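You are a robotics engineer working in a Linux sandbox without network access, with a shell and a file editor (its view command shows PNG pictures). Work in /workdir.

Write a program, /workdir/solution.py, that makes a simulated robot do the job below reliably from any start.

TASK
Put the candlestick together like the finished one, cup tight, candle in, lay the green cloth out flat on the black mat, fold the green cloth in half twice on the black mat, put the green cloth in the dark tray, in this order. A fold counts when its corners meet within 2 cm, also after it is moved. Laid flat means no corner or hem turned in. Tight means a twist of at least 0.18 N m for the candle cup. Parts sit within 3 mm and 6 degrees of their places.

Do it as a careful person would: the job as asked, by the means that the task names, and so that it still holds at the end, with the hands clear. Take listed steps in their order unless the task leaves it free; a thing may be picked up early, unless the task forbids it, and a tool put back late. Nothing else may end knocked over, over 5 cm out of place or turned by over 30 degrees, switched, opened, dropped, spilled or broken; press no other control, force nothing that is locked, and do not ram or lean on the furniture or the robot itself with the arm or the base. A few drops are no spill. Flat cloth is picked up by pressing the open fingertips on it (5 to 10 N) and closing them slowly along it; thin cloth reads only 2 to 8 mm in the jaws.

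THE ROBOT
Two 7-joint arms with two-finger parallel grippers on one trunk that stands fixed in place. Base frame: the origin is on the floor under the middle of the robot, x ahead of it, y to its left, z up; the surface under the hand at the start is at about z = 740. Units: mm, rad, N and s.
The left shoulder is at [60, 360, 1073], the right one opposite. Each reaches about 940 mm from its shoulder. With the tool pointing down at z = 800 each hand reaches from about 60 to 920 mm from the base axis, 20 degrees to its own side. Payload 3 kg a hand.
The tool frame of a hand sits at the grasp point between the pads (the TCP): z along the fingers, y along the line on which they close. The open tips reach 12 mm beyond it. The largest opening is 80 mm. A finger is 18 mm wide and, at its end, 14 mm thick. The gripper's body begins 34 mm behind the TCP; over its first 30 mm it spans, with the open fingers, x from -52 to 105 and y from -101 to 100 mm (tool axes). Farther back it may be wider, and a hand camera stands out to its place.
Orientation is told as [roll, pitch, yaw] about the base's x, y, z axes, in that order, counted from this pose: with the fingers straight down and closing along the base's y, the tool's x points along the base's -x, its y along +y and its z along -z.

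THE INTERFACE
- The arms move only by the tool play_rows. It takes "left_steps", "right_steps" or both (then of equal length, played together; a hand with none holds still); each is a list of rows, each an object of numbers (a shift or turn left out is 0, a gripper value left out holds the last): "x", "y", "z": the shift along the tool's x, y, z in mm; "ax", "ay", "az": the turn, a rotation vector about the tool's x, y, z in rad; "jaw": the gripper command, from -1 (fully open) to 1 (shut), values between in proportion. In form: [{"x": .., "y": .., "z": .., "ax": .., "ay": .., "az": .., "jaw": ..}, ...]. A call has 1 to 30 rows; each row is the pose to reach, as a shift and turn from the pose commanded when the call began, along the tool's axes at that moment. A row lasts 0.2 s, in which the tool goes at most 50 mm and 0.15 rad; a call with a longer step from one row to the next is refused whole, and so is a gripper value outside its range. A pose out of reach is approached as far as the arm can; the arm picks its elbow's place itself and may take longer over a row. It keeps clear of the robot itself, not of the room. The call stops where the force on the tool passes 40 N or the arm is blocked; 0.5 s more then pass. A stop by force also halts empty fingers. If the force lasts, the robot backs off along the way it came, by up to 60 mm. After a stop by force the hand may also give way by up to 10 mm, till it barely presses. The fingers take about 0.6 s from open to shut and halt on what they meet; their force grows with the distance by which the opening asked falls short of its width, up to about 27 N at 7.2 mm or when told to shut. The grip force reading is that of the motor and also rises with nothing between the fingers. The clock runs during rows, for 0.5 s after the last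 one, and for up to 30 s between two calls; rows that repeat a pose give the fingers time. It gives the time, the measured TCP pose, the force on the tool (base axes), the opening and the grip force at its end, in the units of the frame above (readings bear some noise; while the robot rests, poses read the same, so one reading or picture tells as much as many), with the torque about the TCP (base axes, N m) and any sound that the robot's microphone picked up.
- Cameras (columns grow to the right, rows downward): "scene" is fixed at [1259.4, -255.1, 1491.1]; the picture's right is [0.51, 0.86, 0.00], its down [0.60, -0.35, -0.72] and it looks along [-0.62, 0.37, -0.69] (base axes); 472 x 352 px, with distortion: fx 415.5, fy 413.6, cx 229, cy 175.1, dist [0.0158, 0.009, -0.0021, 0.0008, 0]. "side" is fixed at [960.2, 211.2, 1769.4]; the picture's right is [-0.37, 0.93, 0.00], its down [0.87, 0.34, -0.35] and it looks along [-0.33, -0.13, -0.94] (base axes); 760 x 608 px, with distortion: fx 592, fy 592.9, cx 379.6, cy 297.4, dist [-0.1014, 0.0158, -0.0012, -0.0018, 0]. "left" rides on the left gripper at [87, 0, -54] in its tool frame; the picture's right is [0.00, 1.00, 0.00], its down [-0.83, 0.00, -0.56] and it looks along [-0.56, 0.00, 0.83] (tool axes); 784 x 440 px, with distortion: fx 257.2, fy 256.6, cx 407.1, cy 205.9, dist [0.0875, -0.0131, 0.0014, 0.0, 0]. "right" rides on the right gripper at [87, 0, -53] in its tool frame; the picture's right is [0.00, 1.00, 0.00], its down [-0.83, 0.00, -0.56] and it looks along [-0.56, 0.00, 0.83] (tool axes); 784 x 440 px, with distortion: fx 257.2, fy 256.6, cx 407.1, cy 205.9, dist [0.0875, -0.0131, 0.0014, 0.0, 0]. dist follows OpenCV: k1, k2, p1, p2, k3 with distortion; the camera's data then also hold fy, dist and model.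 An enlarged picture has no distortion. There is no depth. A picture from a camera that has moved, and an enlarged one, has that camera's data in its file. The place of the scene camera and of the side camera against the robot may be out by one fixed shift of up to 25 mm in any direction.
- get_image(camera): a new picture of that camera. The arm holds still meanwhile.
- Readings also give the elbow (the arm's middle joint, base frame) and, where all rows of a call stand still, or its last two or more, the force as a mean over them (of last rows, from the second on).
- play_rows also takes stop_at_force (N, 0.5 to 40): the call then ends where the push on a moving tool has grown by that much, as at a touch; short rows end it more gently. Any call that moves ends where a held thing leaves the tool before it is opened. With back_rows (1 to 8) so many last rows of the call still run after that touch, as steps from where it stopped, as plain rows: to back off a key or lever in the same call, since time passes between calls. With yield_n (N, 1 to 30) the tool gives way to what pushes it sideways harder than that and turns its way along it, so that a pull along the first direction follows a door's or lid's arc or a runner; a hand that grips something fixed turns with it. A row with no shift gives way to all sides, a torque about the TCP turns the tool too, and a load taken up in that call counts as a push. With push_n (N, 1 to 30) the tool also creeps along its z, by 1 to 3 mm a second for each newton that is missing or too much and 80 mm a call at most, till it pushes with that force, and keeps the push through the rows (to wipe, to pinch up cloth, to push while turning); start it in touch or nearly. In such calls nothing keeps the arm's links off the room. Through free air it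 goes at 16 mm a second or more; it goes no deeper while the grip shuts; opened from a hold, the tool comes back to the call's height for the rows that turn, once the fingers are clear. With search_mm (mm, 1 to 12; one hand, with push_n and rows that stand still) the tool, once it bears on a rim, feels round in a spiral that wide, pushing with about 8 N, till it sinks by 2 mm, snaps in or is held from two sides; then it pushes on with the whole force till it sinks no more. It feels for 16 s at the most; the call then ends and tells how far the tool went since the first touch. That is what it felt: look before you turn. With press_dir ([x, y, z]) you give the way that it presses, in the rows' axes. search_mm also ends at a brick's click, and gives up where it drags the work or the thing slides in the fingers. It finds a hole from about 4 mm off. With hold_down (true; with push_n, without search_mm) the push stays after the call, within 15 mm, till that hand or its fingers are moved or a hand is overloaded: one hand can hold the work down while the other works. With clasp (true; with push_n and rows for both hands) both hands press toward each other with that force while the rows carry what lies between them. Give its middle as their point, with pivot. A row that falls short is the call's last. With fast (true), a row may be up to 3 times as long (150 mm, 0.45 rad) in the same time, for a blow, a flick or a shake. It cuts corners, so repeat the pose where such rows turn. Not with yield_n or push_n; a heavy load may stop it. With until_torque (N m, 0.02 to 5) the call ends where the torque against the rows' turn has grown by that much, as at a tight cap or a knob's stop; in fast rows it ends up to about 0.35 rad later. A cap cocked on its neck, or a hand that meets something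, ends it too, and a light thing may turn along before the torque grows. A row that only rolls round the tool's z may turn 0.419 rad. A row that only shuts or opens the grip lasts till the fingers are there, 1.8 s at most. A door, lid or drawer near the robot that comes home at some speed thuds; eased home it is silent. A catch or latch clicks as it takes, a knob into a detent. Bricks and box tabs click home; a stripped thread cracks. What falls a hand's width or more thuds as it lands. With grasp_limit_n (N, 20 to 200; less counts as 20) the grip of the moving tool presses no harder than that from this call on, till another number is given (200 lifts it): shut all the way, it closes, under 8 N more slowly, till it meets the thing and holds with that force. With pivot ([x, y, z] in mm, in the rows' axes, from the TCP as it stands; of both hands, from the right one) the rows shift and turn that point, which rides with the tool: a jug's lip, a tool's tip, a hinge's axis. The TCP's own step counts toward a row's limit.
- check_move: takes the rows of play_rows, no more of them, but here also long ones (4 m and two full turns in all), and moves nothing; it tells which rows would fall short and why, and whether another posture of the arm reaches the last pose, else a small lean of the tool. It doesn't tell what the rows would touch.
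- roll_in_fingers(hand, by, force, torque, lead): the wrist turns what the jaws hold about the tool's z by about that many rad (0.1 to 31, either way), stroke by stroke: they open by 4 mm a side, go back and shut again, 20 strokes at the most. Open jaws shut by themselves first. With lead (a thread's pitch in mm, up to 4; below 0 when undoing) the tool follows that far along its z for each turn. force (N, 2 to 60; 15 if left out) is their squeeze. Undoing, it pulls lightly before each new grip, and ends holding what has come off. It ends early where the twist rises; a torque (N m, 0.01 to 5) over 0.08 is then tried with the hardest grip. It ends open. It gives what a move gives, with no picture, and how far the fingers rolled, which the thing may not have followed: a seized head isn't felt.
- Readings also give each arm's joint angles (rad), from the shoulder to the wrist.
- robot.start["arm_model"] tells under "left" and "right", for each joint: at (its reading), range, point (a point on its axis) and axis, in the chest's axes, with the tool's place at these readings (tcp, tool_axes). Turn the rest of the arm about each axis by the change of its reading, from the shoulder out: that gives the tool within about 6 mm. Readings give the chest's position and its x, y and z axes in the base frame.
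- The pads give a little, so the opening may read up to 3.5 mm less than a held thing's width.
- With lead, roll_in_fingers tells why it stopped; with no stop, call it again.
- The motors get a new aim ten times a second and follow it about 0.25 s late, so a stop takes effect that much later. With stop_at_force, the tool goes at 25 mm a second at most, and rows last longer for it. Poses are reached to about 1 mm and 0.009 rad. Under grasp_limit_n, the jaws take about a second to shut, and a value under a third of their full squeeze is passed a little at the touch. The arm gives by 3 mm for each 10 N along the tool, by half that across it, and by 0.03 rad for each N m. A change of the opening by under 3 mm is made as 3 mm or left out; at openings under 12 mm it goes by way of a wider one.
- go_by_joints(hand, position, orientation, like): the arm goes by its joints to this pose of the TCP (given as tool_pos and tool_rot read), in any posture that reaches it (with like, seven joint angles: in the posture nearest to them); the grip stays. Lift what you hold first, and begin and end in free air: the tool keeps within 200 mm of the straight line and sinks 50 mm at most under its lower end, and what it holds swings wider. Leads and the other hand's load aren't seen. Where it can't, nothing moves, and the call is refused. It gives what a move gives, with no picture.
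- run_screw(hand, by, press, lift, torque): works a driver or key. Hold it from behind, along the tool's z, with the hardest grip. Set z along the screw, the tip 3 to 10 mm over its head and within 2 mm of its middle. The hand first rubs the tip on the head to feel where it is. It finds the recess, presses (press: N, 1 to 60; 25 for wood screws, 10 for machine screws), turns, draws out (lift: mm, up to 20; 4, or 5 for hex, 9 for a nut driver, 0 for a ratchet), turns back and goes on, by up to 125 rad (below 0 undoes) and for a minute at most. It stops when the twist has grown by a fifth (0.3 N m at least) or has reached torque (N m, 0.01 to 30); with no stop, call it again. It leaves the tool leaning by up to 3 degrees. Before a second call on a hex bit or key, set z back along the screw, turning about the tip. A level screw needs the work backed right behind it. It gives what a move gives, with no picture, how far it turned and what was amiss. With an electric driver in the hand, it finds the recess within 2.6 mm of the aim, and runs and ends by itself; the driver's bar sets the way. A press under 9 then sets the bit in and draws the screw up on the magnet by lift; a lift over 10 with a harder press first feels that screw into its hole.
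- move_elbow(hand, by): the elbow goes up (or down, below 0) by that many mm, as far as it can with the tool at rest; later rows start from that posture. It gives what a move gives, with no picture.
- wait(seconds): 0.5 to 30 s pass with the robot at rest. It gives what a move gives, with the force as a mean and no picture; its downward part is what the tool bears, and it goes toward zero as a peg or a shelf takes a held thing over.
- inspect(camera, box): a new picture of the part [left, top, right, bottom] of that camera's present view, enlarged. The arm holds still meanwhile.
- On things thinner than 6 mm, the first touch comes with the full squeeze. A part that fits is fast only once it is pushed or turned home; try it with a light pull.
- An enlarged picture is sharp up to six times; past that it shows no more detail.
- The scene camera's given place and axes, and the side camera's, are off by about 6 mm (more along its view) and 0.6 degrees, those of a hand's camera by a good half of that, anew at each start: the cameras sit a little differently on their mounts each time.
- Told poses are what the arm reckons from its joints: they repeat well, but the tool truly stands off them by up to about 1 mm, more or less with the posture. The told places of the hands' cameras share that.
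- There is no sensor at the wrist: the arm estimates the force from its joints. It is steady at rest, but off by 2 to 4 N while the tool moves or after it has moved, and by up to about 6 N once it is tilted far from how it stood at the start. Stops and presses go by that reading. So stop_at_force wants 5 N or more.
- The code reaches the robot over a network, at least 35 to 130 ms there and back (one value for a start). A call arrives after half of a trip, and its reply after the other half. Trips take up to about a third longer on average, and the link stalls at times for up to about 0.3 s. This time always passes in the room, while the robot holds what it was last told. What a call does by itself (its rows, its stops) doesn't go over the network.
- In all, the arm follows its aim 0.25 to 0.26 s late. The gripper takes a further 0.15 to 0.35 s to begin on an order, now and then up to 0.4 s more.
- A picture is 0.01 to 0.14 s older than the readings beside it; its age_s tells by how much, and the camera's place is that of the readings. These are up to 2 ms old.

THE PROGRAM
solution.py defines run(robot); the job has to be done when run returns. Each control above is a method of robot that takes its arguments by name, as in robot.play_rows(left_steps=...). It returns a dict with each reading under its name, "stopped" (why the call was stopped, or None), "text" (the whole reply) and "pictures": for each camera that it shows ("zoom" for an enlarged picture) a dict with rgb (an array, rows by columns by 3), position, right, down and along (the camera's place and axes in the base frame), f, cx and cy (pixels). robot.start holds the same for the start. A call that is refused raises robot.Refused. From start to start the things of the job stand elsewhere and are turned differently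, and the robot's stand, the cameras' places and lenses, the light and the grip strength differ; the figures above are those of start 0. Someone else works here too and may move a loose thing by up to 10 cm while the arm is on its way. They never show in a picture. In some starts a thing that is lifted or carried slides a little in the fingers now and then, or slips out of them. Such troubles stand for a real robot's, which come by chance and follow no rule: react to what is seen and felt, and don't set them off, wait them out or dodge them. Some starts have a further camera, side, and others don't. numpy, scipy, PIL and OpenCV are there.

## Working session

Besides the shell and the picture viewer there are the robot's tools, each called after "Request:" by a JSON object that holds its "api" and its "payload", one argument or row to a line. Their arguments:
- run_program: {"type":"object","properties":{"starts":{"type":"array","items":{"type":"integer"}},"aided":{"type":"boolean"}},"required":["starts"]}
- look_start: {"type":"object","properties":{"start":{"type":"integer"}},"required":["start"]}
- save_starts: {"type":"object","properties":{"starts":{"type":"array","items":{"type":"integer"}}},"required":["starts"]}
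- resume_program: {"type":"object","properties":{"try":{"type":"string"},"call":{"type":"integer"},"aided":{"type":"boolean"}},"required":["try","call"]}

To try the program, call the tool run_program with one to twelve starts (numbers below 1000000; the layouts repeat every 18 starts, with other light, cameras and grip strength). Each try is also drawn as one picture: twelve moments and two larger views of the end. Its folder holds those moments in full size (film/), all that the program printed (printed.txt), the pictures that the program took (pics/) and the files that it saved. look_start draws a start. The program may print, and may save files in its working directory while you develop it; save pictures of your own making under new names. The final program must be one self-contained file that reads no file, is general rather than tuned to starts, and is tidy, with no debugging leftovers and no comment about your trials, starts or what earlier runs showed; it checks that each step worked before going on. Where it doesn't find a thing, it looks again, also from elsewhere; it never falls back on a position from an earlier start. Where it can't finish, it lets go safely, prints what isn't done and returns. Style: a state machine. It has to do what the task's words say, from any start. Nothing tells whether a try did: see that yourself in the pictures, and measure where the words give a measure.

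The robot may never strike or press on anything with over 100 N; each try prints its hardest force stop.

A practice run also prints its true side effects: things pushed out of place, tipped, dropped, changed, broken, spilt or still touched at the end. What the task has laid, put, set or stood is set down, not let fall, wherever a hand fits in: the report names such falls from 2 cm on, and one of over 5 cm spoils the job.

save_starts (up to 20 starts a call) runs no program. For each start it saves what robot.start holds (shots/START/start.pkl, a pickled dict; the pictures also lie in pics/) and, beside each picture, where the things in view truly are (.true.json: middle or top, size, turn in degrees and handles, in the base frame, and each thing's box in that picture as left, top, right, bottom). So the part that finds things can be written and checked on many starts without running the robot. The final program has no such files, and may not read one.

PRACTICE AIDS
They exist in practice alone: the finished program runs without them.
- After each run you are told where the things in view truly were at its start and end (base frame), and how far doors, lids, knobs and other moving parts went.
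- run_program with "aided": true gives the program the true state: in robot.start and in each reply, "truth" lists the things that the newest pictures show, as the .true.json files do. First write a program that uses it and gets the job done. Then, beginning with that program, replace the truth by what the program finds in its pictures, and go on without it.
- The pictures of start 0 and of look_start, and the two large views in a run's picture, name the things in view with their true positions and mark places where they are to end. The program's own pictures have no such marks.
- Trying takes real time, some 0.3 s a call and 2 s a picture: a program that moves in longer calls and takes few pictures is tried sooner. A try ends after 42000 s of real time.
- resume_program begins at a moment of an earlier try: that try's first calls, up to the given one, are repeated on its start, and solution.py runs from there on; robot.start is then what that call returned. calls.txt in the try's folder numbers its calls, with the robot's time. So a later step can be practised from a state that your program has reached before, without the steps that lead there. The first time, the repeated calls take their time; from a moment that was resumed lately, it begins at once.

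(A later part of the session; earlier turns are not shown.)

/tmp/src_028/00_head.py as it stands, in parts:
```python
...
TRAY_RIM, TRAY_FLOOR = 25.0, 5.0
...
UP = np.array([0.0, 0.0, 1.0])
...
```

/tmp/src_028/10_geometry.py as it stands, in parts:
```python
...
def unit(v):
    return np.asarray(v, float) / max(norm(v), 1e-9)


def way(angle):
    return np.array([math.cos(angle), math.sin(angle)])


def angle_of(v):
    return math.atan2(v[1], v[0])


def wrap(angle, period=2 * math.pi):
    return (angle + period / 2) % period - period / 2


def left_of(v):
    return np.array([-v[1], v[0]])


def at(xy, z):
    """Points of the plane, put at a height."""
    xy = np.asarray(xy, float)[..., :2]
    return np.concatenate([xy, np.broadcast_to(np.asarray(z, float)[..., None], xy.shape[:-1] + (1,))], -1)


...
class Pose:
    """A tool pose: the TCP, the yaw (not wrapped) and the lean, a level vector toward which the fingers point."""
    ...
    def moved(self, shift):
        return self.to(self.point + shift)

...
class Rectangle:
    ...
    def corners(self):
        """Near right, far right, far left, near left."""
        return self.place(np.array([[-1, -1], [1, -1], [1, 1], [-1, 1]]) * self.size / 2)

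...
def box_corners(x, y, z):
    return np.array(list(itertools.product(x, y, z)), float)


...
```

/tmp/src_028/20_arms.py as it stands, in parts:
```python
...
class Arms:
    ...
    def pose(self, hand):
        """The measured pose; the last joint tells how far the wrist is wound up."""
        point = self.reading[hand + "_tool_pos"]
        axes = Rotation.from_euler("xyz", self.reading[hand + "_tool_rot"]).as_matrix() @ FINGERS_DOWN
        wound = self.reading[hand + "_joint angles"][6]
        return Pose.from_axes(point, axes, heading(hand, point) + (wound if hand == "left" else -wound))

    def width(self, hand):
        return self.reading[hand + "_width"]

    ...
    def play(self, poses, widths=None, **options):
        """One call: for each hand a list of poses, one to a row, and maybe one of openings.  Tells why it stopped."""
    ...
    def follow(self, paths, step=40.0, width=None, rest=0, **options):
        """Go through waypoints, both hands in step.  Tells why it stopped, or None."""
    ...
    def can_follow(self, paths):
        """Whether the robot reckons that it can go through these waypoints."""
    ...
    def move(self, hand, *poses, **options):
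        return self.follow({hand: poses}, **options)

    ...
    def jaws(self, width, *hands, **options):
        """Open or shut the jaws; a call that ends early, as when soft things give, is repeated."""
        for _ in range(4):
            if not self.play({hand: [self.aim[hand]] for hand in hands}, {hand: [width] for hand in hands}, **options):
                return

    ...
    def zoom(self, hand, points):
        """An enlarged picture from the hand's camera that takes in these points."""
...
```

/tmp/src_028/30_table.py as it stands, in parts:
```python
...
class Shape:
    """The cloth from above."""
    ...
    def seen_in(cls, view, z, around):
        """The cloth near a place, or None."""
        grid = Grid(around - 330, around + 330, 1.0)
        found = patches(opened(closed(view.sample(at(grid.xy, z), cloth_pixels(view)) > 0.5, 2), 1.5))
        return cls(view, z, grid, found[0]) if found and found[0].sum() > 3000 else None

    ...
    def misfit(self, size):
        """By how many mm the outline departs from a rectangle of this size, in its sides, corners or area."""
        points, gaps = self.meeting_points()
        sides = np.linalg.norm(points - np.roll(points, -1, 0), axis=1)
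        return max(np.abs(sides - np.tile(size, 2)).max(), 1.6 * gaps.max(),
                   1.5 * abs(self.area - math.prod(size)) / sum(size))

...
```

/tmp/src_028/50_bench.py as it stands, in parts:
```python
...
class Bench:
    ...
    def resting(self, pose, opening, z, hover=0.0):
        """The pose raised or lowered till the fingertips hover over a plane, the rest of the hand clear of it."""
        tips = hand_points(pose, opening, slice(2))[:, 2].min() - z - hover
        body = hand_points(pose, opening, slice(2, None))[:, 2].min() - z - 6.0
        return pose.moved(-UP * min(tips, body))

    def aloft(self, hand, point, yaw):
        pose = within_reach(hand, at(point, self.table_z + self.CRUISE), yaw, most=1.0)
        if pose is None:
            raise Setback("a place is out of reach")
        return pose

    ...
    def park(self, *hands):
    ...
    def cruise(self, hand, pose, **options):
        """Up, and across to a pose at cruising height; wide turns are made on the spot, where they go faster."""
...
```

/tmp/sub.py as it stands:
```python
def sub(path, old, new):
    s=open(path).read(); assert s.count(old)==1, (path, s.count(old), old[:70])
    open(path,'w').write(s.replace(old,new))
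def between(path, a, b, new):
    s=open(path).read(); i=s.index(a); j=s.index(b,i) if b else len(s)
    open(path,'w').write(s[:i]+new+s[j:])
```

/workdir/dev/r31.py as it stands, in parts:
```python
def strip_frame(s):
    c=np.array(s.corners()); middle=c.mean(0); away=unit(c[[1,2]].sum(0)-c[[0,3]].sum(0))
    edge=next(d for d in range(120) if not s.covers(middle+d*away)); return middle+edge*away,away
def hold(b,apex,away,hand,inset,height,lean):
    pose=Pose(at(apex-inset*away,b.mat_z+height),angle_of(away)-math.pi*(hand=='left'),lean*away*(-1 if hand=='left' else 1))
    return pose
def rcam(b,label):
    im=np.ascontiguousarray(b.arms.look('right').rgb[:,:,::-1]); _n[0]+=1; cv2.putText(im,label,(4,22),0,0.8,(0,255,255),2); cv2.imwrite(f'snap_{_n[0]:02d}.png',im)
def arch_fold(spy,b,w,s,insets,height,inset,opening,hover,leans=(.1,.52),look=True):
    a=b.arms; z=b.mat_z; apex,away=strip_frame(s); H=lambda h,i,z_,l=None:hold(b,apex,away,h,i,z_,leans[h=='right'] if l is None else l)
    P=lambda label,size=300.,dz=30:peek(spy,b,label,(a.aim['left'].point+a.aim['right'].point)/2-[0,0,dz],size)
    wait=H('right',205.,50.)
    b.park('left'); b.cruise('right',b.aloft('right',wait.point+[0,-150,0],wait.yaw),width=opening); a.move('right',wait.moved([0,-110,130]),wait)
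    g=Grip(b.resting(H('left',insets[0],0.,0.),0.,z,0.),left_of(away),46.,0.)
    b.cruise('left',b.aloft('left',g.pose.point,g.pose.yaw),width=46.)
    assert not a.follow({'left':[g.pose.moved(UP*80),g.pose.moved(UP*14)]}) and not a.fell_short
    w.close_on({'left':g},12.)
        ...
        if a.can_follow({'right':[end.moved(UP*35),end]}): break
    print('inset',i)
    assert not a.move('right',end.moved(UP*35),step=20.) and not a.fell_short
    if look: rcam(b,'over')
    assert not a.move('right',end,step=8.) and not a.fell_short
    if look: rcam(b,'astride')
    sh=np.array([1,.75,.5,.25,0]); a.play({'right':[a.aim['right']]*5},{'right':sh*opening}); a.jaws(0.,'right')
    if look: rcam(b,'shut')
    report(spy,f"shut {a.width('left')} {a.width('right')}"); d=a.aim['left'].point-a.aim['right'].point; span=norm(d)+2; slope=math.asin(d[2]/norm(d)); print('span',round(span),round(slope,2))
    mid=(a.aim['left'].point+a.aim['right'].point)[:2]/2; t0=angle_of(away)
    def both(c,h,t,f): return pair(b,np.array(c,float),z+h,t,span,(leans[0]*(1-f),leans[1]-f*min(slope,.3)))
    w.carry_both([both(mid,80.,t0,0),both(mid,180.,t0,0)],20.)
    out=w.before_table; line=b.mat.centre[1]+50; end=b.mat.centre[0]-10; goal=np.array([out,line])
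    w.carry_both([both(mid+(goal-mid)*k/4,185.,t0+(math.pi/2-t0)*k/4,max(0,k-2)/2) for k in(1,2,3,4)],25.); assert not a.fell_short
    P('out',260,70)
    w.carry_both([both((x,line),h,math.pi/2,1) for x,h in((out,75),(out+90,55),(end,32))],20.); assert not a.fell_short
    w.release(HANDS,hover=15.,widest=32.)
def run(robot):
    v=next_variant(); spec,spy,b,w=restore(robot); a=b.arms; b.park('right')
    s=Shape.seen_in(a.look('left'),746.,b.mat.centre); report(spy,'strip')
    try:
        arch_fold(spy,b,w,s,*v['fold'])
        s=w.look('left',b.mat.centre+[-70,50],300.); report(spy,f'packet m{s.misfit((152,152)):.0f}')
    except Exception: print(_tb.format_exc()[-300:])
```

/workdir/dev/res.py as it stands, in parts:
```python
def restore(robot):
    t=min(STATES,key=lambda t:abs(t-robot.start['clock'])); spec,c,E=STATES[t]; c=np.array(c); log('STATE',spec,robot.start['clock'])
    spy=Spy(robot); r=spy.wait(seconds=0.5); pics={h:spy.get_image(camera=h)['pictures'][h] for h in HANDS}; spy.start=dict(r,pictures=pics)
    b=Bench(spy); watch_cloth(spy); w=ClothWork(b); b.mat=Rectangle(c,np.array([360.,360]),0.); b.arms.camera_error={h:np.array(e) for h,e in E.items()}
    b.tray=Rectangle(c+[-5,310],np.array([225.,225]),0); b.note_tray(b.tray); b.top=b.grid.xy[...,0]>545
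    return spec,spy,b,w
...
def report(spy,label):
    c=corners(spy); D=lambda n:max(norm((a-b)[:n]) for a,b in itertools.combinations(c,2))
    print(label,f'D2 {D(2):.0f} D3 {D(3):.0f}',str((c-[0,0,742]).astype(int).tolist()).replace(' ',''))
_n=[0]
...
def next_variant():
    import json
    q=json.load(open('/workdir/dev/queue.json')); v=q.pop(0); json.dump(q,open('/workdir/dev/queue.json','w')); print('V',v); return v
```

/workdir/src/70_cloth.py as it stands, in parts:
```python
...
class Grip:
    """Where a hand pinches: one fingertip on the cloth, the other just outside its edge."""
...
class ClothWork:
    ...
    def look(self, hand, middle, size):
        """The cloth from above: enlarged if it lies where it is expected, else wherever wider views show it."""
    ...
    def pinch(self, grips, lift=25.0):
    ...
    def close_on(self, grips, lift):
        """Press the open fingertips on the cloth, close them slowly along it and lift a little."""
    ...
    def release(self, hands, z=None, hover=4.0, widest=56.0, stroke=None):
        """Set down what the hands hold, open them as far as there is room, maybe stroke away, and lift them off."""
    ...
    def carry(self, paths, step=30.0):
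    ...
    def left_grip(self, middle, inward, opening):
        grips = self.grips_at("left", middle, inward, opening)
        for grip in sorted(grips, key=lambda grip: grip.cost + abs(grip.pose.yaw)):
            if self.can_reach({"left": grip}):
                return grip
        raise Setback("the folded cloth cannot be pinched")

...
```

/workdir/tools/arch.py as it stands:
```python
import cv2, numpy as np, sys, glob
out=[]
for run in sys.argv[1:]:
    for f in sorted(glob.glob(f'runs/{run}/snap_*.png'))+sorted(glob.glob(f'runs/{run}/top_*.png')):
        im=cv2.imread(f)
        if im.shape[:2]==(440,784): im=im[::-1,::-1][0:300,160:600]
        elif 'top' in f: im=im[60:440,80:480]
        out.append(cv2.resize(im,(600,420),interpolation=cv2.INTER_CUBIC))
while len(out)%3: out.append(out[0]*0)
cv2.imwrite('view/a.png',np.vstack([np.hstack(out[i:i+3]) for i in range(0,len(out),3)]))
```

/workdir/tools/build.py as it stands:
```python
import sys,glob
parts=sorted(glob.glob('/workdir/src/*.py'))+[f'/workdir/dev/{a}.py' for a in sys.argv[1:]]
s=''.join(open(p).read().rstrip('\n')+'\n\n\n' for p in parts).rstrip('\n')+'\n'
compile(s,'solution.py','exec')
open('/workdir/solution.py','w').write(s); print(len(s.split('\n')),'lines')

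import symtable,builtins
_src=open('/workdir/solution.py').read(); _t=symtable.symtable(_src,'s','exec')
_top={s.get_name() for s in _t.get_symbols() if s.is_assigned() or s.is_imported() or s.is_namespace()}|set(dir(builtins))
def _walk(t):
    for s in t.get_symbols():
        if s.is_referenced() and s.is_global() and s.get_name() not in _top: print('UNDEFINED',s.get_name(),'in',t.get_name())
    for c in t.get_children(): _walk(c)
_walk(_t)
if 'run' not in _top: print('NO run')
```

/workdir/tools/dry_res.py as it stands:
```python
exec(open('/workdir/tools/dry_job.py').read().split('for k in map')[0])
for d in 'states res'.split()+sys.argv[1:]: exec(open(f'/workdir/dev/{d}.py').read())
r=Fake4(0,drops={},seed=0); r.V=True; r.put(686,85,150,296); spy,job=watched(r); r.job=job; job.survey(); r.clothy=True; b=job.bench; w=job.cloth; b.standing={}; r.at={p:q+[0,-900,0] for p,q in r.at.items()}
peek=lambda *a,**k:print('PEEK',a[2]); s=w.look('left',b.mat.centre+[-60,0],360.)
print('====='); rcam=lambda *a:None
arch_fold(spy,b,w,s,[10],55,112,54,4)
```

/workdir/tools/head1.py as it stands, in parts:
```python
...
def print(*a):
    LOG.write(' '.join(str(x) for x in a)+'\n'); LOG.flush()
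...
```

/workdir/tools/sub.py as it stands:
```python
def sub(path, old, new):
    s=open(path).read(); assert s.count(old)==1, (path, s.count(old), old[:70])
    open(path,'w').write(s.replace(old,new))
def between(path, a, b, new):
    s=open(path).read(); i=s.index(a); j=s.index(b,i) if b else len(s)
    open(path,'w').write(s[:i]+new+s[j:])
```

View /workdir/view/a.png

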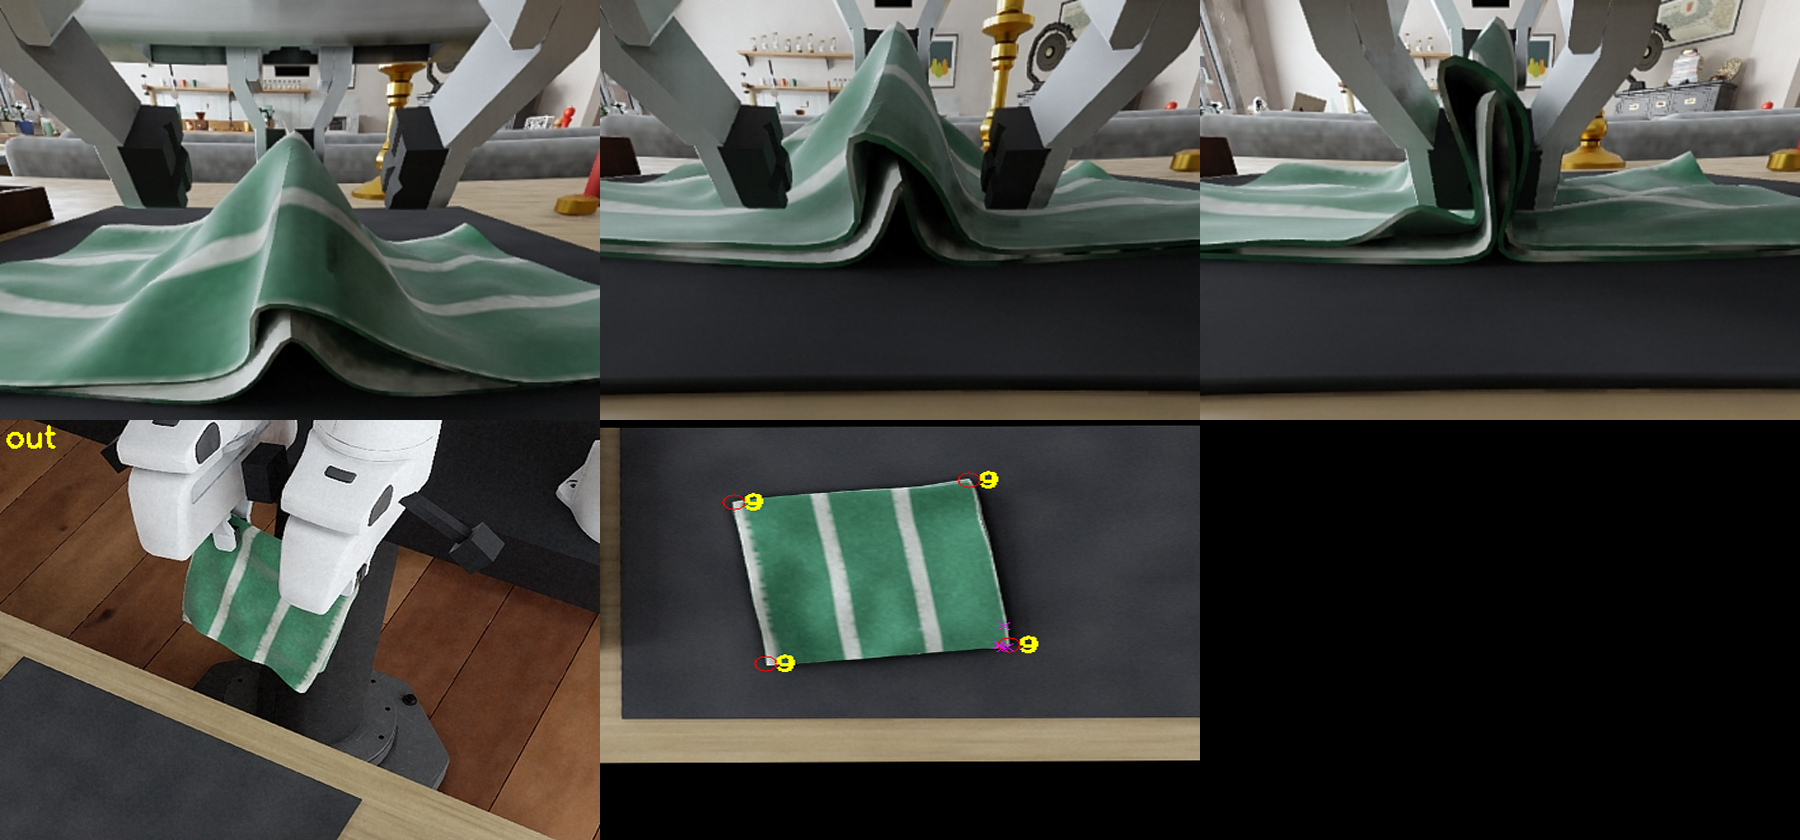

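```bash
cd /workdir; python - <<'EOF'
exec(open('/workdir/tools/sub.py').read())
between('dev/r31.py','def arch_fold',"    report(spy,f\"shut",'''def arch_fold(spy,b,w,s,first,height,inset,opening,hover,leans=(.1,.52),look=True):
    a=b.arms; z=b.mat_z; apex,away=strip_frame(s); H=lambda h,i,z_,l=None:hold(b,apex,away,h,i,z_,leans[h=='right'] if l is None else l)
    P=lambda label,size=300.,dz=30:peek(spy,b,label,(a.aim['left'].point+a.aim['right'].point)/2-[0,0,dz],size)
    wait=H('right',205.,50.)
    b.park('left'); b.cruise('right',b.aloft('right',wait.point+[0,-150,0],wait.yaw),width=46.); a.move('right',wait.moved([0,-110,130]),wait)
    g=Grip(b.resting(H('left',first,0.),0.,z,0.),left_of(away),46.,0.)
    b.cruise('left',b.aloft('left',g.pose.point,g.pose.yaw),width=46.)
    assert not a.follow({'left':[g.pose.moved(UP*80),g.pose.moved(UP*14)]}) and not a.fell_short
    for i in (inset,inset+5,inset+10,inset+16,inset+24):
        end=b.resting(H('right',i,0.),0.,z,0.)
        if a.can_follow({'right':[end.moved(UP*14),end],'left':[a.aim['left'],g.pose]}): break
    print('inset',i)
    assert not a.move('right',end.moved(UP*14),step=25.) and not a.fell_short
    w.close_on({'left':g,'right':Grip(end,left_of(away),46.,0.)},11.); report(spy,f"creased {a.width('left')} {a.width('right')}")
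    if look: rcam(b,'creased')
    a.jaws(opening,'right'); a.move('right',end.moved(UP*hover),step=6.)
    w.carry({'left':[H('left',first,height)]},12.)
    if look: rcam(b,'astride')
    sh=np.array([1,.75,.5,.25,0]); a.play({'right':[a.aim['right']]*5},{'right':sh*opening}); a.jaws(0.,'right')
    if look: rcam(b,'shut')
''')
sub('tools/dry_res.py',"rcam=lambda *a:None","rcam=report=lambda *a:None")
EOF
sed -i 's/^arch_fold.*/arch_fold(spy,b,w,s,10,55,115,50,4)/' tools/dry_res.py; cd /tmp/w; timeout 200 python /workdir/tools/dry_res.py r31 2>&1 | sed -n '/=====/,$p' | cut -c1-200 | tail -48|head -36; cd /workdir; echo '[{"fold":[10,55,115,50,4]}]' > dev/queue.json; python tools/build.py lib dbg states res r31
```

```text
=====
   l [ 530.  400. 1058.] -3.14 [0. 0.] w 80 low 304 room 30
   r [ 558.  -69. 1058.] 0.03 [-0. -0.] w 46 low 304 room 30
   r [558.  81. 790.] 0.03 [0.5 0. ] w 46 low 33 room 30
   l [ 753.   87. 1058.] -3.11 [0. 0.] w 46 low 304 room 30
   l [753.  87. 767.] -3.11 [-0.1 -0. ] w 46 low 12 room 30
inset 115
   r [648.  84. 774.] 0.03 [0.5 0. ] w 46 low 17 room 30
   l [753.  87. 758.] -3.11 [-0.1 -0. ] w 46 low 3 room 30
   r [648.  84. 765.] 0.03 [0.5 0. ] w 46 low 8 room 30
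   l [753.  87. 758.] -3.11 [-0.1 -0. ] w 2 low 3 room 30
   r [648.  84. 765.] 0.03 [0.5 0. ] w 2 low 8 room 30
   l [753.  87. 758.] -3.11 [-0.1 -0. ] w 2 low 3 room 30
   r [648.  84. 765.] 0.03 [0.5 0. ] w 2 low 8 room 30
   l [753.  87. 769.] -3.11 [-0.1 -0. ] w 2 low 14 room 30
   r [648.  84. 776.] 0.03 [0.5 0. ] w 2 low 19 room 30
   r [648.  84. 776.] 0.03 [0.5 0. ] w 50 low 19 room 30
   r [648.  84. 764.] 0.03 [0.5 0. ] w 50 low 7 room 30
   l [753.  87. 795.] -3.11 [-0.1 -0. ] w 2 low 40 room 30
   r [648.  84. 764.] 0.03 [0.5 0. ] w 2 low 7 room 30
   r [648.  84. 764.] 0.03 [0.5 0. ] w 2 low 7 room 30
span 111 0.29
   l [756.  87. 920.] -3.11 [-0.1 -0. ] w 2 low 165 room 30
   r [644.  84. 920.] 0.03 [0.5 0. ] w 2 low 163 room 30
   l [501. 196. 925.] -1.57 [-0. -0.] w 2 low 171 room 30
   r [501.  84. 925.] 1.57 [0.  0.2] w 2 low 169 room 30
PEEK out
   l [750. 196. 772.] -1.57 [-0. -0.] w 2 low 18 room 30
   r [750.  84. 772.] 1.57 [0.  0.2] w 2 low 16 room 30
   l [750. 196. 767.] -1.57 [-0. -0.] w 2 low 13 room 30
   r [750.  84. 769.] 1.57 [0.  0.2] w 2 low 13 room 30
   l [750. 196. 767.] -1.57 [-0. -0.] w 32 low 13 room 30
   r [750.  84. 769.] 1.57 [0.  0.2] w 32 low 13 room 30
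   l [750. 196. 822.] -1.57 [-0. -0.] w 32 low 68 room 30
   r [750.  84. 824.] 1.57 [0.  0.2] w 32 low 68 room 30
   l [ 750.  196. 1058.] -1.57 [-0. -0.] w 32 low 304 room 30
2611 lines
```

Request:
{"api": "resume_program", "payload": {
  "try": "029_start41",
  "call": 85,
  "aided": true
}}

```text
start 41: the program ran to its end; ended at 231 s after 35 calls; force stops 0; side effects: none; picture: runs/042_start41/film.png
truly, at the start (base frame, mm): candlestick foot middle [792.0, -161.0, 810.0], turned -88.0 degrees; brass ball middle [597.0, -129.0, 753.0], turned -91.0 degrees; brass stem middle [744.0, -265.0, 765.0], turned -63.0 degrees; brass collar middle [886.0, -165.0, 748.0], turned -97.0 degrees; drip pan middle [641.0, -238.0, 748.0], turned -123.0 degrees; red candle middle [935.0, -218.0, 790.0], turned -104.0 degrees; candle cup middle [819.0, -266.0, 758.0], turned -153.0 degrees; green cloth middle [759.0, 109.0, 764.0], its own corners [[753.0, 122.0, 743.0], [726.0, 14.0, 744.0], [723.0, 123.0, 762.0], [767.0, 234.0, 743.0]], 20% lying open; black mat top [760.0, 90.0, 742.0], turned -90.0 degrees; dark tray top [755.0, 400.0, 745.0], turned -90.0 degrees; mallet rest middle [700.0, -382.0, 768.0], turned -90.0 degrees; gong post middle [850.0, -382.0, 857.0], turned -90.0 degrees; mallet rest middle [700.0, -438.0, 768.0], turned -90.0 degrees; red crest middle [772.0, -410.0, 771.0], turned -90.0 degrees; gong post middle [850.0, -438.0, 857.0], turned -90.0 degrees; drilled parts block middle [775.0, -410.0, 751.0], turned -90.0 degrees
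truly, at the end (base frame, mm): candlestick foot middle [611.0, -345.0, 810.0], turned -88.0 degrees; brass ball middle [597.0, -129.0, 753.0], turned -91.0 degrees; brass stem middle [744.0, -265.0, 765.0], turned -63.0 degrees; brass collar middle [886.0, -165.0, 748.0], turned -97.0 degrees; drip pan middle [641.0, -238.0, 748.0], turned -123.0 degrees; red candle middle [935.0, -218.0, 790.0], turned -104.0 degrees; candle cup middle [819.0, -266.0, 758.0], turned -153.0 degrees; green cloth middle [708.0, 124.0, 746.0], its own corners [[637.0, 55.0, 743.0], [652.0, 53.0, 743.0], [651.0, 39.0, 746.0], [635.0, 54.0, 744.0]], 28% lying open; black mat top [760.0, 90.0, 742.0], turned -90.0 degrees; dark tray top [755.0, 400.0, 745.0], turned -90.0 degrees; mallet rest middle [700.0, -382.0, 768.0], turned -90.0 degrees; mallet rest middle [700.0, -438.0, 768.0], turned -90.0 degrees; red crest middle [772.0, -410.0, 771.0], turned -90.0 degrees; gong post middle [850.0, -382.0, 857.0], turned -90.0 degrees; gong post middle [850.0, -438.0, 857.0], turned -90.0 degrees; drilled parts block middle [775.0, -410.0, 751.0], turned -90.0 degrees
V {'fold': [10, 55, 115, 50, 4]}
strip D2 300 D3 300 [[616,-61,1],[618,-58,3],[614,239,2],[617,236,1]]
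inset 115
creased 4.1 3.0 D2 262 D3 262 [[622,-48,1],[623,-40,3],[602,204,2],[612,214,1]]
shut 4.1 4.4 D2 231 D3 231 [[623,-24,1],[624,-9,2],[607,191,2],[621,207,1]]
span 111 0.28
out w3.9,4.4 D2 20 D3 26 [[506,52,48],[509,54,63],[499,37,68],[504,52,48]]
packet m19 D2 22 D3 22 [[637,55,1],[652,53,1],[651,39,4],[635,54,2]]
```

```bash
cd /workdir; python tools/arch.py 042_start41
```

```text
(no output)
```

View /workdir/view/a.png

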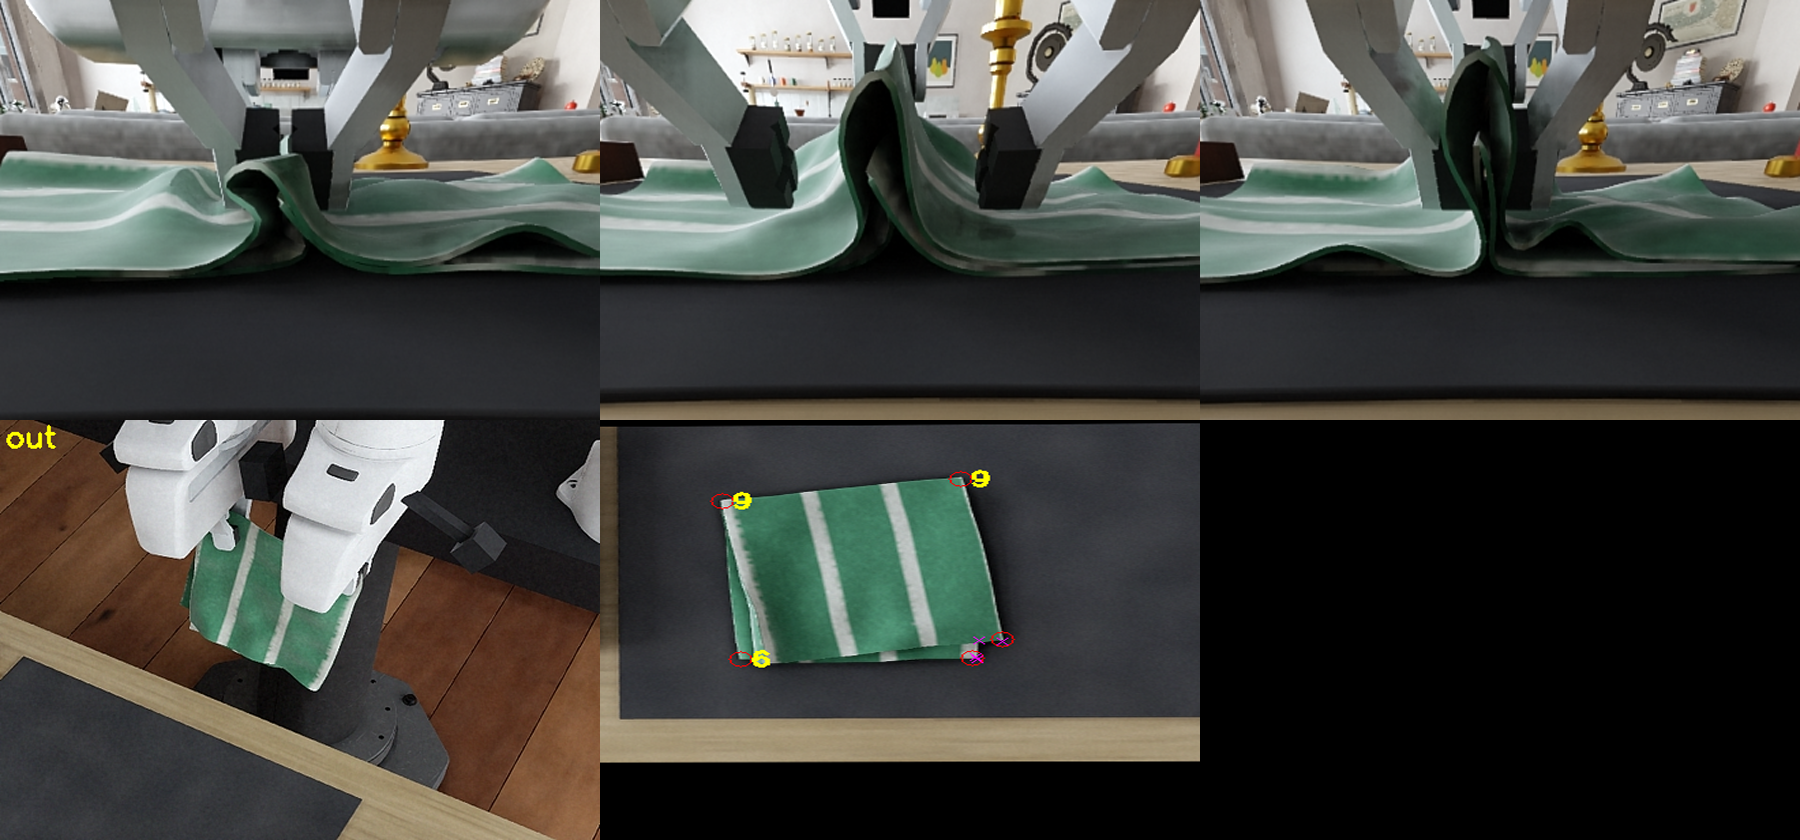

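```bash
cd /workdir; python - <<'EOF'
exec(open('/workdir/tools/sub.py').read())
between('dev/r31.py','def arch_fold',"    report(spy,f\"shut",'''def arch_fold(spy,b,w,s,first,height,inset,opening,hover,leans=(.1,.52),look=True):
    a=b.arms; z=b.mat_z; apex,away=strip_frame(s); H=lambda h,i,z_,l=None:hold(b,apex,away,h,i,z_,leans[h=='right'] if l is None else l)
    P=lambda label,size=300.,dz=30:peek(spy,b,label,(a.aim['left'].point+a.aim['right'].point)/2-[0,0,dz],size)
    wait=H('right',205.,55.)
    b.park('left'); b.cruise('right',b.aloft('right',wait.point+[0,-150,0],wait.yaw),width=opening); a.move('right',wait.moved([0,-110,130]),wait)
    g=Grip(b.resting(H('left',first,0.,0.),0.,z,0.),left_of(away),46.,0.)
    b.cruise('left',b.aloft('left',g.pose.point,g.pose.yaw),width=46.)
    assert not a.follow({'left':[g.pose.moved(UP*80),g.pose.moved(UP*14)]}) and not a.fell_short
    w.close_on({'left':g},12.)
    w.carry({'left':[H('left',first,height)]},12.); report(spy,'arch')
    for i in (inset,inset+8,inset+16,inset+24):
        end=b.resting(H('right',i,0.),0.,z,hover)
        if a.can_follow({'right':[end.moved(UP*35),end]}): break
    print('inset',i)
    assert not a.move('right',end.moved(UP*35),step=20.) and not a.fell_short
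    assert not a.move('right',end,step=8.) and not a.fell_short
    if look: rcam(b,'astride')
    sh=np.array([1,.66,.33,0]); a.play({'right':[a.aim['right']]*4},{'right':sh*opening}); a.jaws(0.,'right')
    if look: rcam(b,'shut')
''')
EOF
echo '[{"fold":[10,52,112,33,3]}]' > dev/queue.json; python tools/build.py lib dbg states res r31
```

```text
2610 lines
```

Request:
{"api": "resume_program", "payload": {
  "try": "029_start41",
  "call": 85,
  "aided": true
}}

```text
start 41: the program ran to its end; ended at 222 s after 33 calls; force stops 0; side effects: none; picture: runs/043_start41/film.png
truly, at the start (base frame, mm): candlestick foot middle [792.0, -161.0, 810.0], turned -88.0 degrees; brass ball middle [597.0, -129.0, 753.0], turned -91.0 degrees; brass stem middle [744.0, -265.0, 765.0], turned -63.0 degrees; brass collar middle [886.0, -165.0, 748.0], turned -97.0 degrees; drip pan middle [641.0, -238.0, 748.0], turned -123.0 degrees; red candle middle [935.0, -218.0, 790.0], turned -104.0 degrees; candle cup middle [819.0, -266.0, 758.0], turned -153.0 degrees; green cloth middle [759.0, 109.0, 764.0], its own corners [[753.0, 122.0, 743.0], [726.0, 14.0, 744.0], [723.0, 123.0, 762.0], [767.0, 234.0, 743.0]], 20% lying open; black mat top [760.0, 90.0, 742.0], turned -90.0 degrees; dark tray top [755.0, 400.0, 745.0], turned -90.0 degrees; mallet rest middle [700.0, -382.0, 768.0], turned -90.0 degrees; gong post middle [850.0, -382.0, 857.0], turned -90.0 degrees; mallet rest middle [700.0, -438.0, 768.0], turned -90.0 degrees; red crest middle [772.0, -410.0, 771.0], turned -90.0 degrees; gong post middle [850.0, -438.0, 857.0], turned -90.0 degrees; drilled parts block middle [775.0, -410.0, 751.0], turned -90.0 degrees
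truly, at the end (base frame, mm): candlestick foot middle [611.0, -345.0, 810.0], turned -88.0 degrees; brass ball middle [597.0, -129.0, 753.0], turned -91.0 degrees; brass stem middle [744.0, -265.0, 765.0], turned -63.0 degrees; brass collar middle [886.0, -165.0, 748.0], turned -97.0 degrees; drip pan middle [641.0, -238.0, 748.0], turned -123.0 degrees; red candle middle [935.0, -218.0, 790.0], turned -104.0 degrees; candle cup middle [819.0, -266.0, 758.0], turned -153.0 degrees; green cloth middle [701.0, 122.0, 746.0], its own corners [[625.0, 58.0, 743.0], [639.0, 59.0, 743.0], [633.0, 46.0, 746.0], [634.0, 45.0, 743.0]], 27% lying open; black mat top [760.0, 90.0, 742.0], turned -90.0 degrees; dark tray top [755.0, 400.0, 745.0], turned -90.0 degrees; mallet rest middle [700.0, -382.0, 768.0], turned -90.0 degrees; mallet rest middle [700.0, -438.0, 768.0], turned -90.0 degrees; red crest middle [772.0, -410.0, 771.0], turned -90.0 degrees; gong post middle [850.0, -382.0, 857.0], turned -90.0 degrees; gong post middle [850.0, -438.0, 857.0], turned -90.0 degrees; drilled parts block middle [775.0, -410.0, 751.0], turned -90.0 degrees
V {'fold': [10, 52, 112, 33, 3]}
strip D2 300 D3 300 [[616,-61,1],[618,-58,3],[614,239,2],[617,236,1]]
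arch D2 282 D3 282 [[641,-51,1],[643,-48,3],[636,231,2],[638,229,1]]
inset 112
shut 4.1 3.9 D2 246 D3 246 [[635,-35,1],[634,-26,3],[625,211,3],[628,211,1]]
span 108 0.3
out w3.9,3.7 D2 25 D3 26 [[505,52,39],[507,62,51],[493,41,55],[507,42,55]]
packet m16 D2 16 D3 16 [[625,58,1],[639,59,1],[633,46,4],[634,45,1]]
```

```bash
cd /workdir; python tools/arch.py 043_start41; tail -22 runs/043_start41/log.txt | cut -c1-330
```

```text
  #15 check_move {} t=190.8 rt=156 >> every row is in reach
  #16 play_rows {} t=193.2 rt=176 |r n5 [646.7, 89.4, 798.0] [0.0, -0.52, -0.009] F[-1.2, -0.7, -2.1] T[-0.01, -0.19, 0.2] w31.5 g0.0
  #17 play_rows {} t=194.7 rt=192 |r n5 [647.2, 90.0, 762.1] [0.002, -0.522, -0.01] F[0.3, 0.1, -0.4] T[0.13, -0.1, 0.25] w31.5 g0.0
  #18 get_image {'camera': 'right'} t=194.7 rt=195
  #19 play_rows {} t=197.0 rt=219 |r n4 [647.4, 89.8, 763.2] [0.002, -0.524, -0.013] F[-0.9, 1.5, 0.2] T[0.01, -0.21, 0.09] w3.9 g20.3
  #20 play_rows {} t=197.8 rt=229 |r n1 [647.4, 89.8, 763.2] [0.002, -0.524, -0.013] F[-0.9, 1.6, 0.0] T[0.0, -0.22, 0.1] w3.9 g20.6
  #21 get_image {'camera': 'right'} t=197.8 rt=233
  #22 play_rows {} t=201.0 rt=279 |l n8 [751.8, 88.5, 921.8] [0.003, -0.101, 3.124] F[-0.1, 0.0, -0.4] T[-0.02, 0.26, -0.21] w4.1 g8.8 |r n8 [643.8, 88.9, 921.3] [0.0, -0.522, -0.012] F[-0.6, -0.4, -3.1] T[0.04, -0.17, 0.14] w3.9 g20.1
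  #23 play_rows {} t=205.5 rt=337 |l n20 [501.8, 194.6, 926.2] [-0.002, 0.0, -1.576] F[-0.3, -1.0, 0.5] T[0.03, 0.19, -0.16] w3.9 g8.3 |r n20 [501.5, 86.8, 926.9] [-0.002, -0.223, 1.567] F[2.2, 2.4, -1.0] T[-0.06, 0.15, 0.05] w3.7 g19.7
  #24 get_image {'camera': 'scene'} t=205.5 rt=340
  #25 inspect {'camera': 'scene', 'box': [188, 68, 362, 198]} t=205.5 rt=342
  #26 play_rows {} t=210.4 rt=403 |l n20 [752.0, 194.4, 774.1] [-0.005, 0.002, -1.578] F[0.6, -2.2, -0.1] T[-0.06, 0.28, -0.18] w3.9 g8.6 |r n20 [750.6, 85.9, 773.5] [0.002, -0.222, 1.567] F[-0.4, 2.2, 2.1] T[-0.12, -0.07, 0.1] w3.9 g19.8
  #27 play_rows {} t=211.2 rt=416 |l n1 [751.5, 194.0, 769.8] [-0.004, 0.002, -1.578] F[0.0, -1.2, 0.6] T[-0.05, 0.18, -0.1] w3.9 g8.4 |r n1 [749.9, 85.6, 772.0] [0.002, -0.22, 1.567] F[0.9, 2.2, 1.7] T[-0.13, 0.07, 0.13] w3.9 g20.2
  #28 play_rows {} t=212.5 rt=431 |l n1 [752.1, 194.6, 769.7] [-0.004, 0.002, -1.569] F[-0.5, -0.5, 0.7] T[0.08, 0.06, -0.23] w32.0 g0.1 |r n1 [749.9, 85.5, 770.8] [0.003, -0.22, 1.567] F[1.9, 0.9, -1.5] T[-0.16, 0.19, 0.24] w31.7 g0.1
  #29 play_rows {} t=214.4 rt=447 |l n5 [751.7, 195.2, 824.2] [0.002, -0.005, -1.569] F[0.4, 0.9, 0.7] T[-0.06, 0.09, -0.4] w32.0 g0.0 |r n5 [751.9, 86.6, 825.9] [0.003, -0.22, 1.566] F[-0.3, 1.3, -0.2] T[-0.21, 0.04, -0.04] w31.7 g0.1
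  #30 play_rows {} t=216.3 rt=452 |l n7 [751.2, 195.6, 1059.5] [0.0, -0.005, -1.569] F[-0.7, 1.0, -1.0] T[0.03, 0.05, -0.16] w32.0 g0.1 |r n7 [729.1, 71.6, 1059.5] [0.003, -0.22, 1.567] F[2.0, 0.1, 0.2] T[-0.01, 0.26, 0.15] w31.7 g0.0
> look left 300.0
  #31 play_rows {} t=219.1 rt=460 |r n10 [530.5, -299.9, 1059.7] [-0.005, -0.005, 1.574] F[1.1, -0.9, 0.2] T[0.17, 0.08, 0.02] w31.7 g0.0
  #32 play_rows {} t=221.8 rt=468 |l n10 [616.0, 140.9, 1055.8] [-0.005, 0.401, 3.136] F[-0.3, -1.1, 0.8] T[0.16, 0.19, -0.19] w80.0 g0.2
  #33 inspect {'camera': 'left', 'box': [215, 24, 601, 241]} t=221.8 rt=469
 area 0.27 truth [[625.0, 58.0, 743.0], [639.0, 59.0, 743.0], [633.0, 46.0, 746.0], [634.0, 45.0, 743.0]] 0.27
RECT 1 33 [703.1 124.5] [154.6 159.1] 0.01 0.946 top 764.0
```

View /workdir/view/a.png

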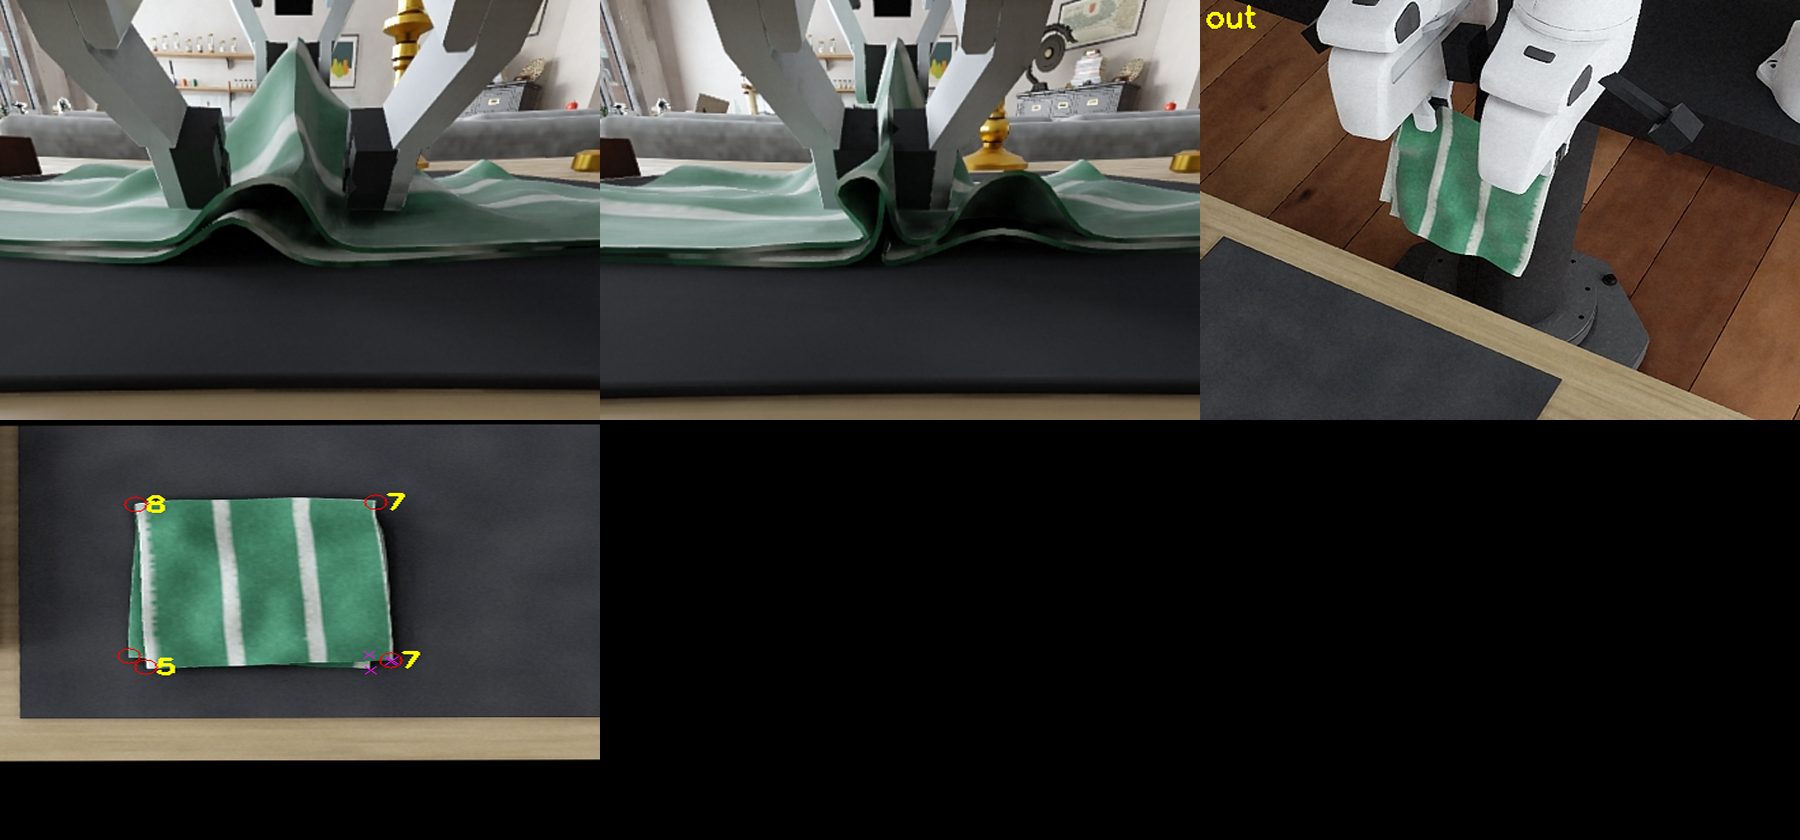

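```bash
cd /workdir; python - <<'EOF'
exec(open('/workdir/tools/sub.py').read())
s=open('dev/r31.py').read(); s=s[:s.index('def run(')]
s+='''def side_view(b,w,s,label):
    a=b.arms; z=b.mat_z; nr,fr,fl,nl=s.corners(); b.park('left')
    p=Pose(at((nr+fr)/2+[-15,-15],z+45),math.pi/2,(0,.42))
    b.cruise('right',b.aloft('right',p.point,p.yaw),width=80.); a.move('right',p.moved(UP*80),p)
    for pts in ([at(nr+[-25,0],z-5),at(fr+[20,0],z+25)],):
        im=np.ascontiguousarray(a.zoom('right',np.array(pts)).rgb[::-1,::-1,::-1]); _n[0]+=1; cv2.imwrite(f'side_{_n[0]:02d}.png',im)
    p=Pose(at(nr+[5,5],z+45),math.pi/4,.42*way(math.pi/4)); a.move('right',p)
    im=np.ascontiguousarray(a.zoom('right',at(nr+[5,5],z)+32*box_corners((-1,1),(-1,1),(0,.5))).rgb[::-1,::-1,::-1]); _n[0]+=1; cv2.imwrite(f'side_{_n[0]:02d}.png',im)
    b.park('right')
def stow(spy,b,w,s,opening=44.):
    a=b.arms; z=b.mat_z; tray=b.tray; free,_,apex,_=s.corners(); inward=unit(free-apex)
    g=w.left_grip(apex+(opening/2-5)*inward,inward,opening); w.pinch({'left':g},20.); y=g.pose.yaw; p=g.pose.point[:2]
    report(spy,f"stow pinch {a.width('left')} yaw {y:.1f}"); d=unit([1.,1.]); y+=wrap(angle_of(-d)-angle_of(inward))
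    pts=[(p+tray.centre+[-30,-110])/2,tray.centre+[-40,-80],tray.centre+[-40,-20],tray.centre+[-5,20],tray.centre+[46,46]]; hs=[50,62,62,55,42]; ts=[.6,.9,.7,.3,0]
    w.carry({'left':[Pose(at(q,z+h),y+t) for q,h,t in zip(pts,hs,ts)]},15.)
    assert not a.fell_short
    w.release(['left'],z=b.table_z+TRAY_FLOOR,hover=16.,widest=24.,stroke=at(14.*d,10.))
def run(robot):
    v=next_variant(); spec,spy,b,w=restore(robot); a=b.arms; b.park('right')
    s=Shape.seen_in(a.look('left'),746.,b.mat.centre)
    try:
        arch_fold(spy,b,w,s,*v['fold'])
        s=w.look('left',b.mat.centre+[-60,40],260.); report(spy,f'packet m{s.misfit((152,152)):.0f}')
        if v.get('side'): side_view(b,w,s,'')
        if v.get('stow'): stow(spy,b,w,s); s=w.look('left',b.tray.centre,260.); report(spy,f'tray m{s.misfit((152,152)):.0f}')
    except Exception: print(_tb.format_exc()[-300:])
'''
open('dev/r31.py','w').write(s)
EOF
sed -i 's/^arch_fold.*/r.put(705,125,152,152,0.05); s=w.look("left",b.mat.centre+[-60,40],260.); side_view(b,w,s,""); stow(spy,b,w,s)/' tools/dry_res.py; cd /tmp/w; timeout 200 python /workdir/tools/dry_res.py r31 2>&1 | sed -n '/=====/,$p' | cut -c1-200 | tail -48; cd /workdir; echo '[{"fold":[10,60,110,42,3],"side":1,"stow":1}]' > dev/queue.json; python tools/build.py lib dbg states res r31
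```

```text
=====
   l [ 626.  130. 1054.] -3.14 [0.4 0. ] w 80 low 297 room 30
   l [ 530.  400. 1058.] -3.14 [0. 0.] w 80 low 304 room 30
   r [ 693.   34. 1058.] 1.57 [-0. -0.] w 80 low 304 room 30
   r [693.  34. 785.] 1.57 [-0.   0.4] w 80 low 28 room 30
   r [638.  50. 785.] 0.79 [0.3 0.3] w 80 low 28 room 30
   r [ 638.   50. 1058.] 0.79 [0.3 0.3] w 80 low 301 room 30
   r [ 530. -300. 1058.] 0.79 [0. 0.] w 80 low 304 room 30
   l [ 765.  192. 1058.] -0.73 [0. 0.] w 44 low 304 room 30
   l [765. 192. 766.] -0.73 [0. 0.] w 44 low 12 room 30
   l [765. 192. 757.] -0.73 [0. 0.] w 44 low 3 room 25
   l [765. 192. 757.] -0.73 [0. 0.] w 2 low 3 room 25
   l [765. 192. 757.] -0.73 [0. 0.] w 2 low 3 room 25
   l [765. 192. 777.] -0.73 [0. 0.] w 2 low 23 room 30
   l [802. 442. 782.] -0.79 [ 0. -0.] w 2 low 28 room 30
   l [802. 442. 771.] -0.79 [ 0. -0.] w 2 low 17 room 30
   l [802. 442. 771.] -0.79 [ 0. -0.] w 24 low 17 room 25
   l [812. 452. 836.] -0.79 [ 0. -0.] w 24 low 82 room 30
   l [ 812.  452. 1058.] -0.79 [ 0. -0.] w 24 low 304 room 30
2629 lines
```

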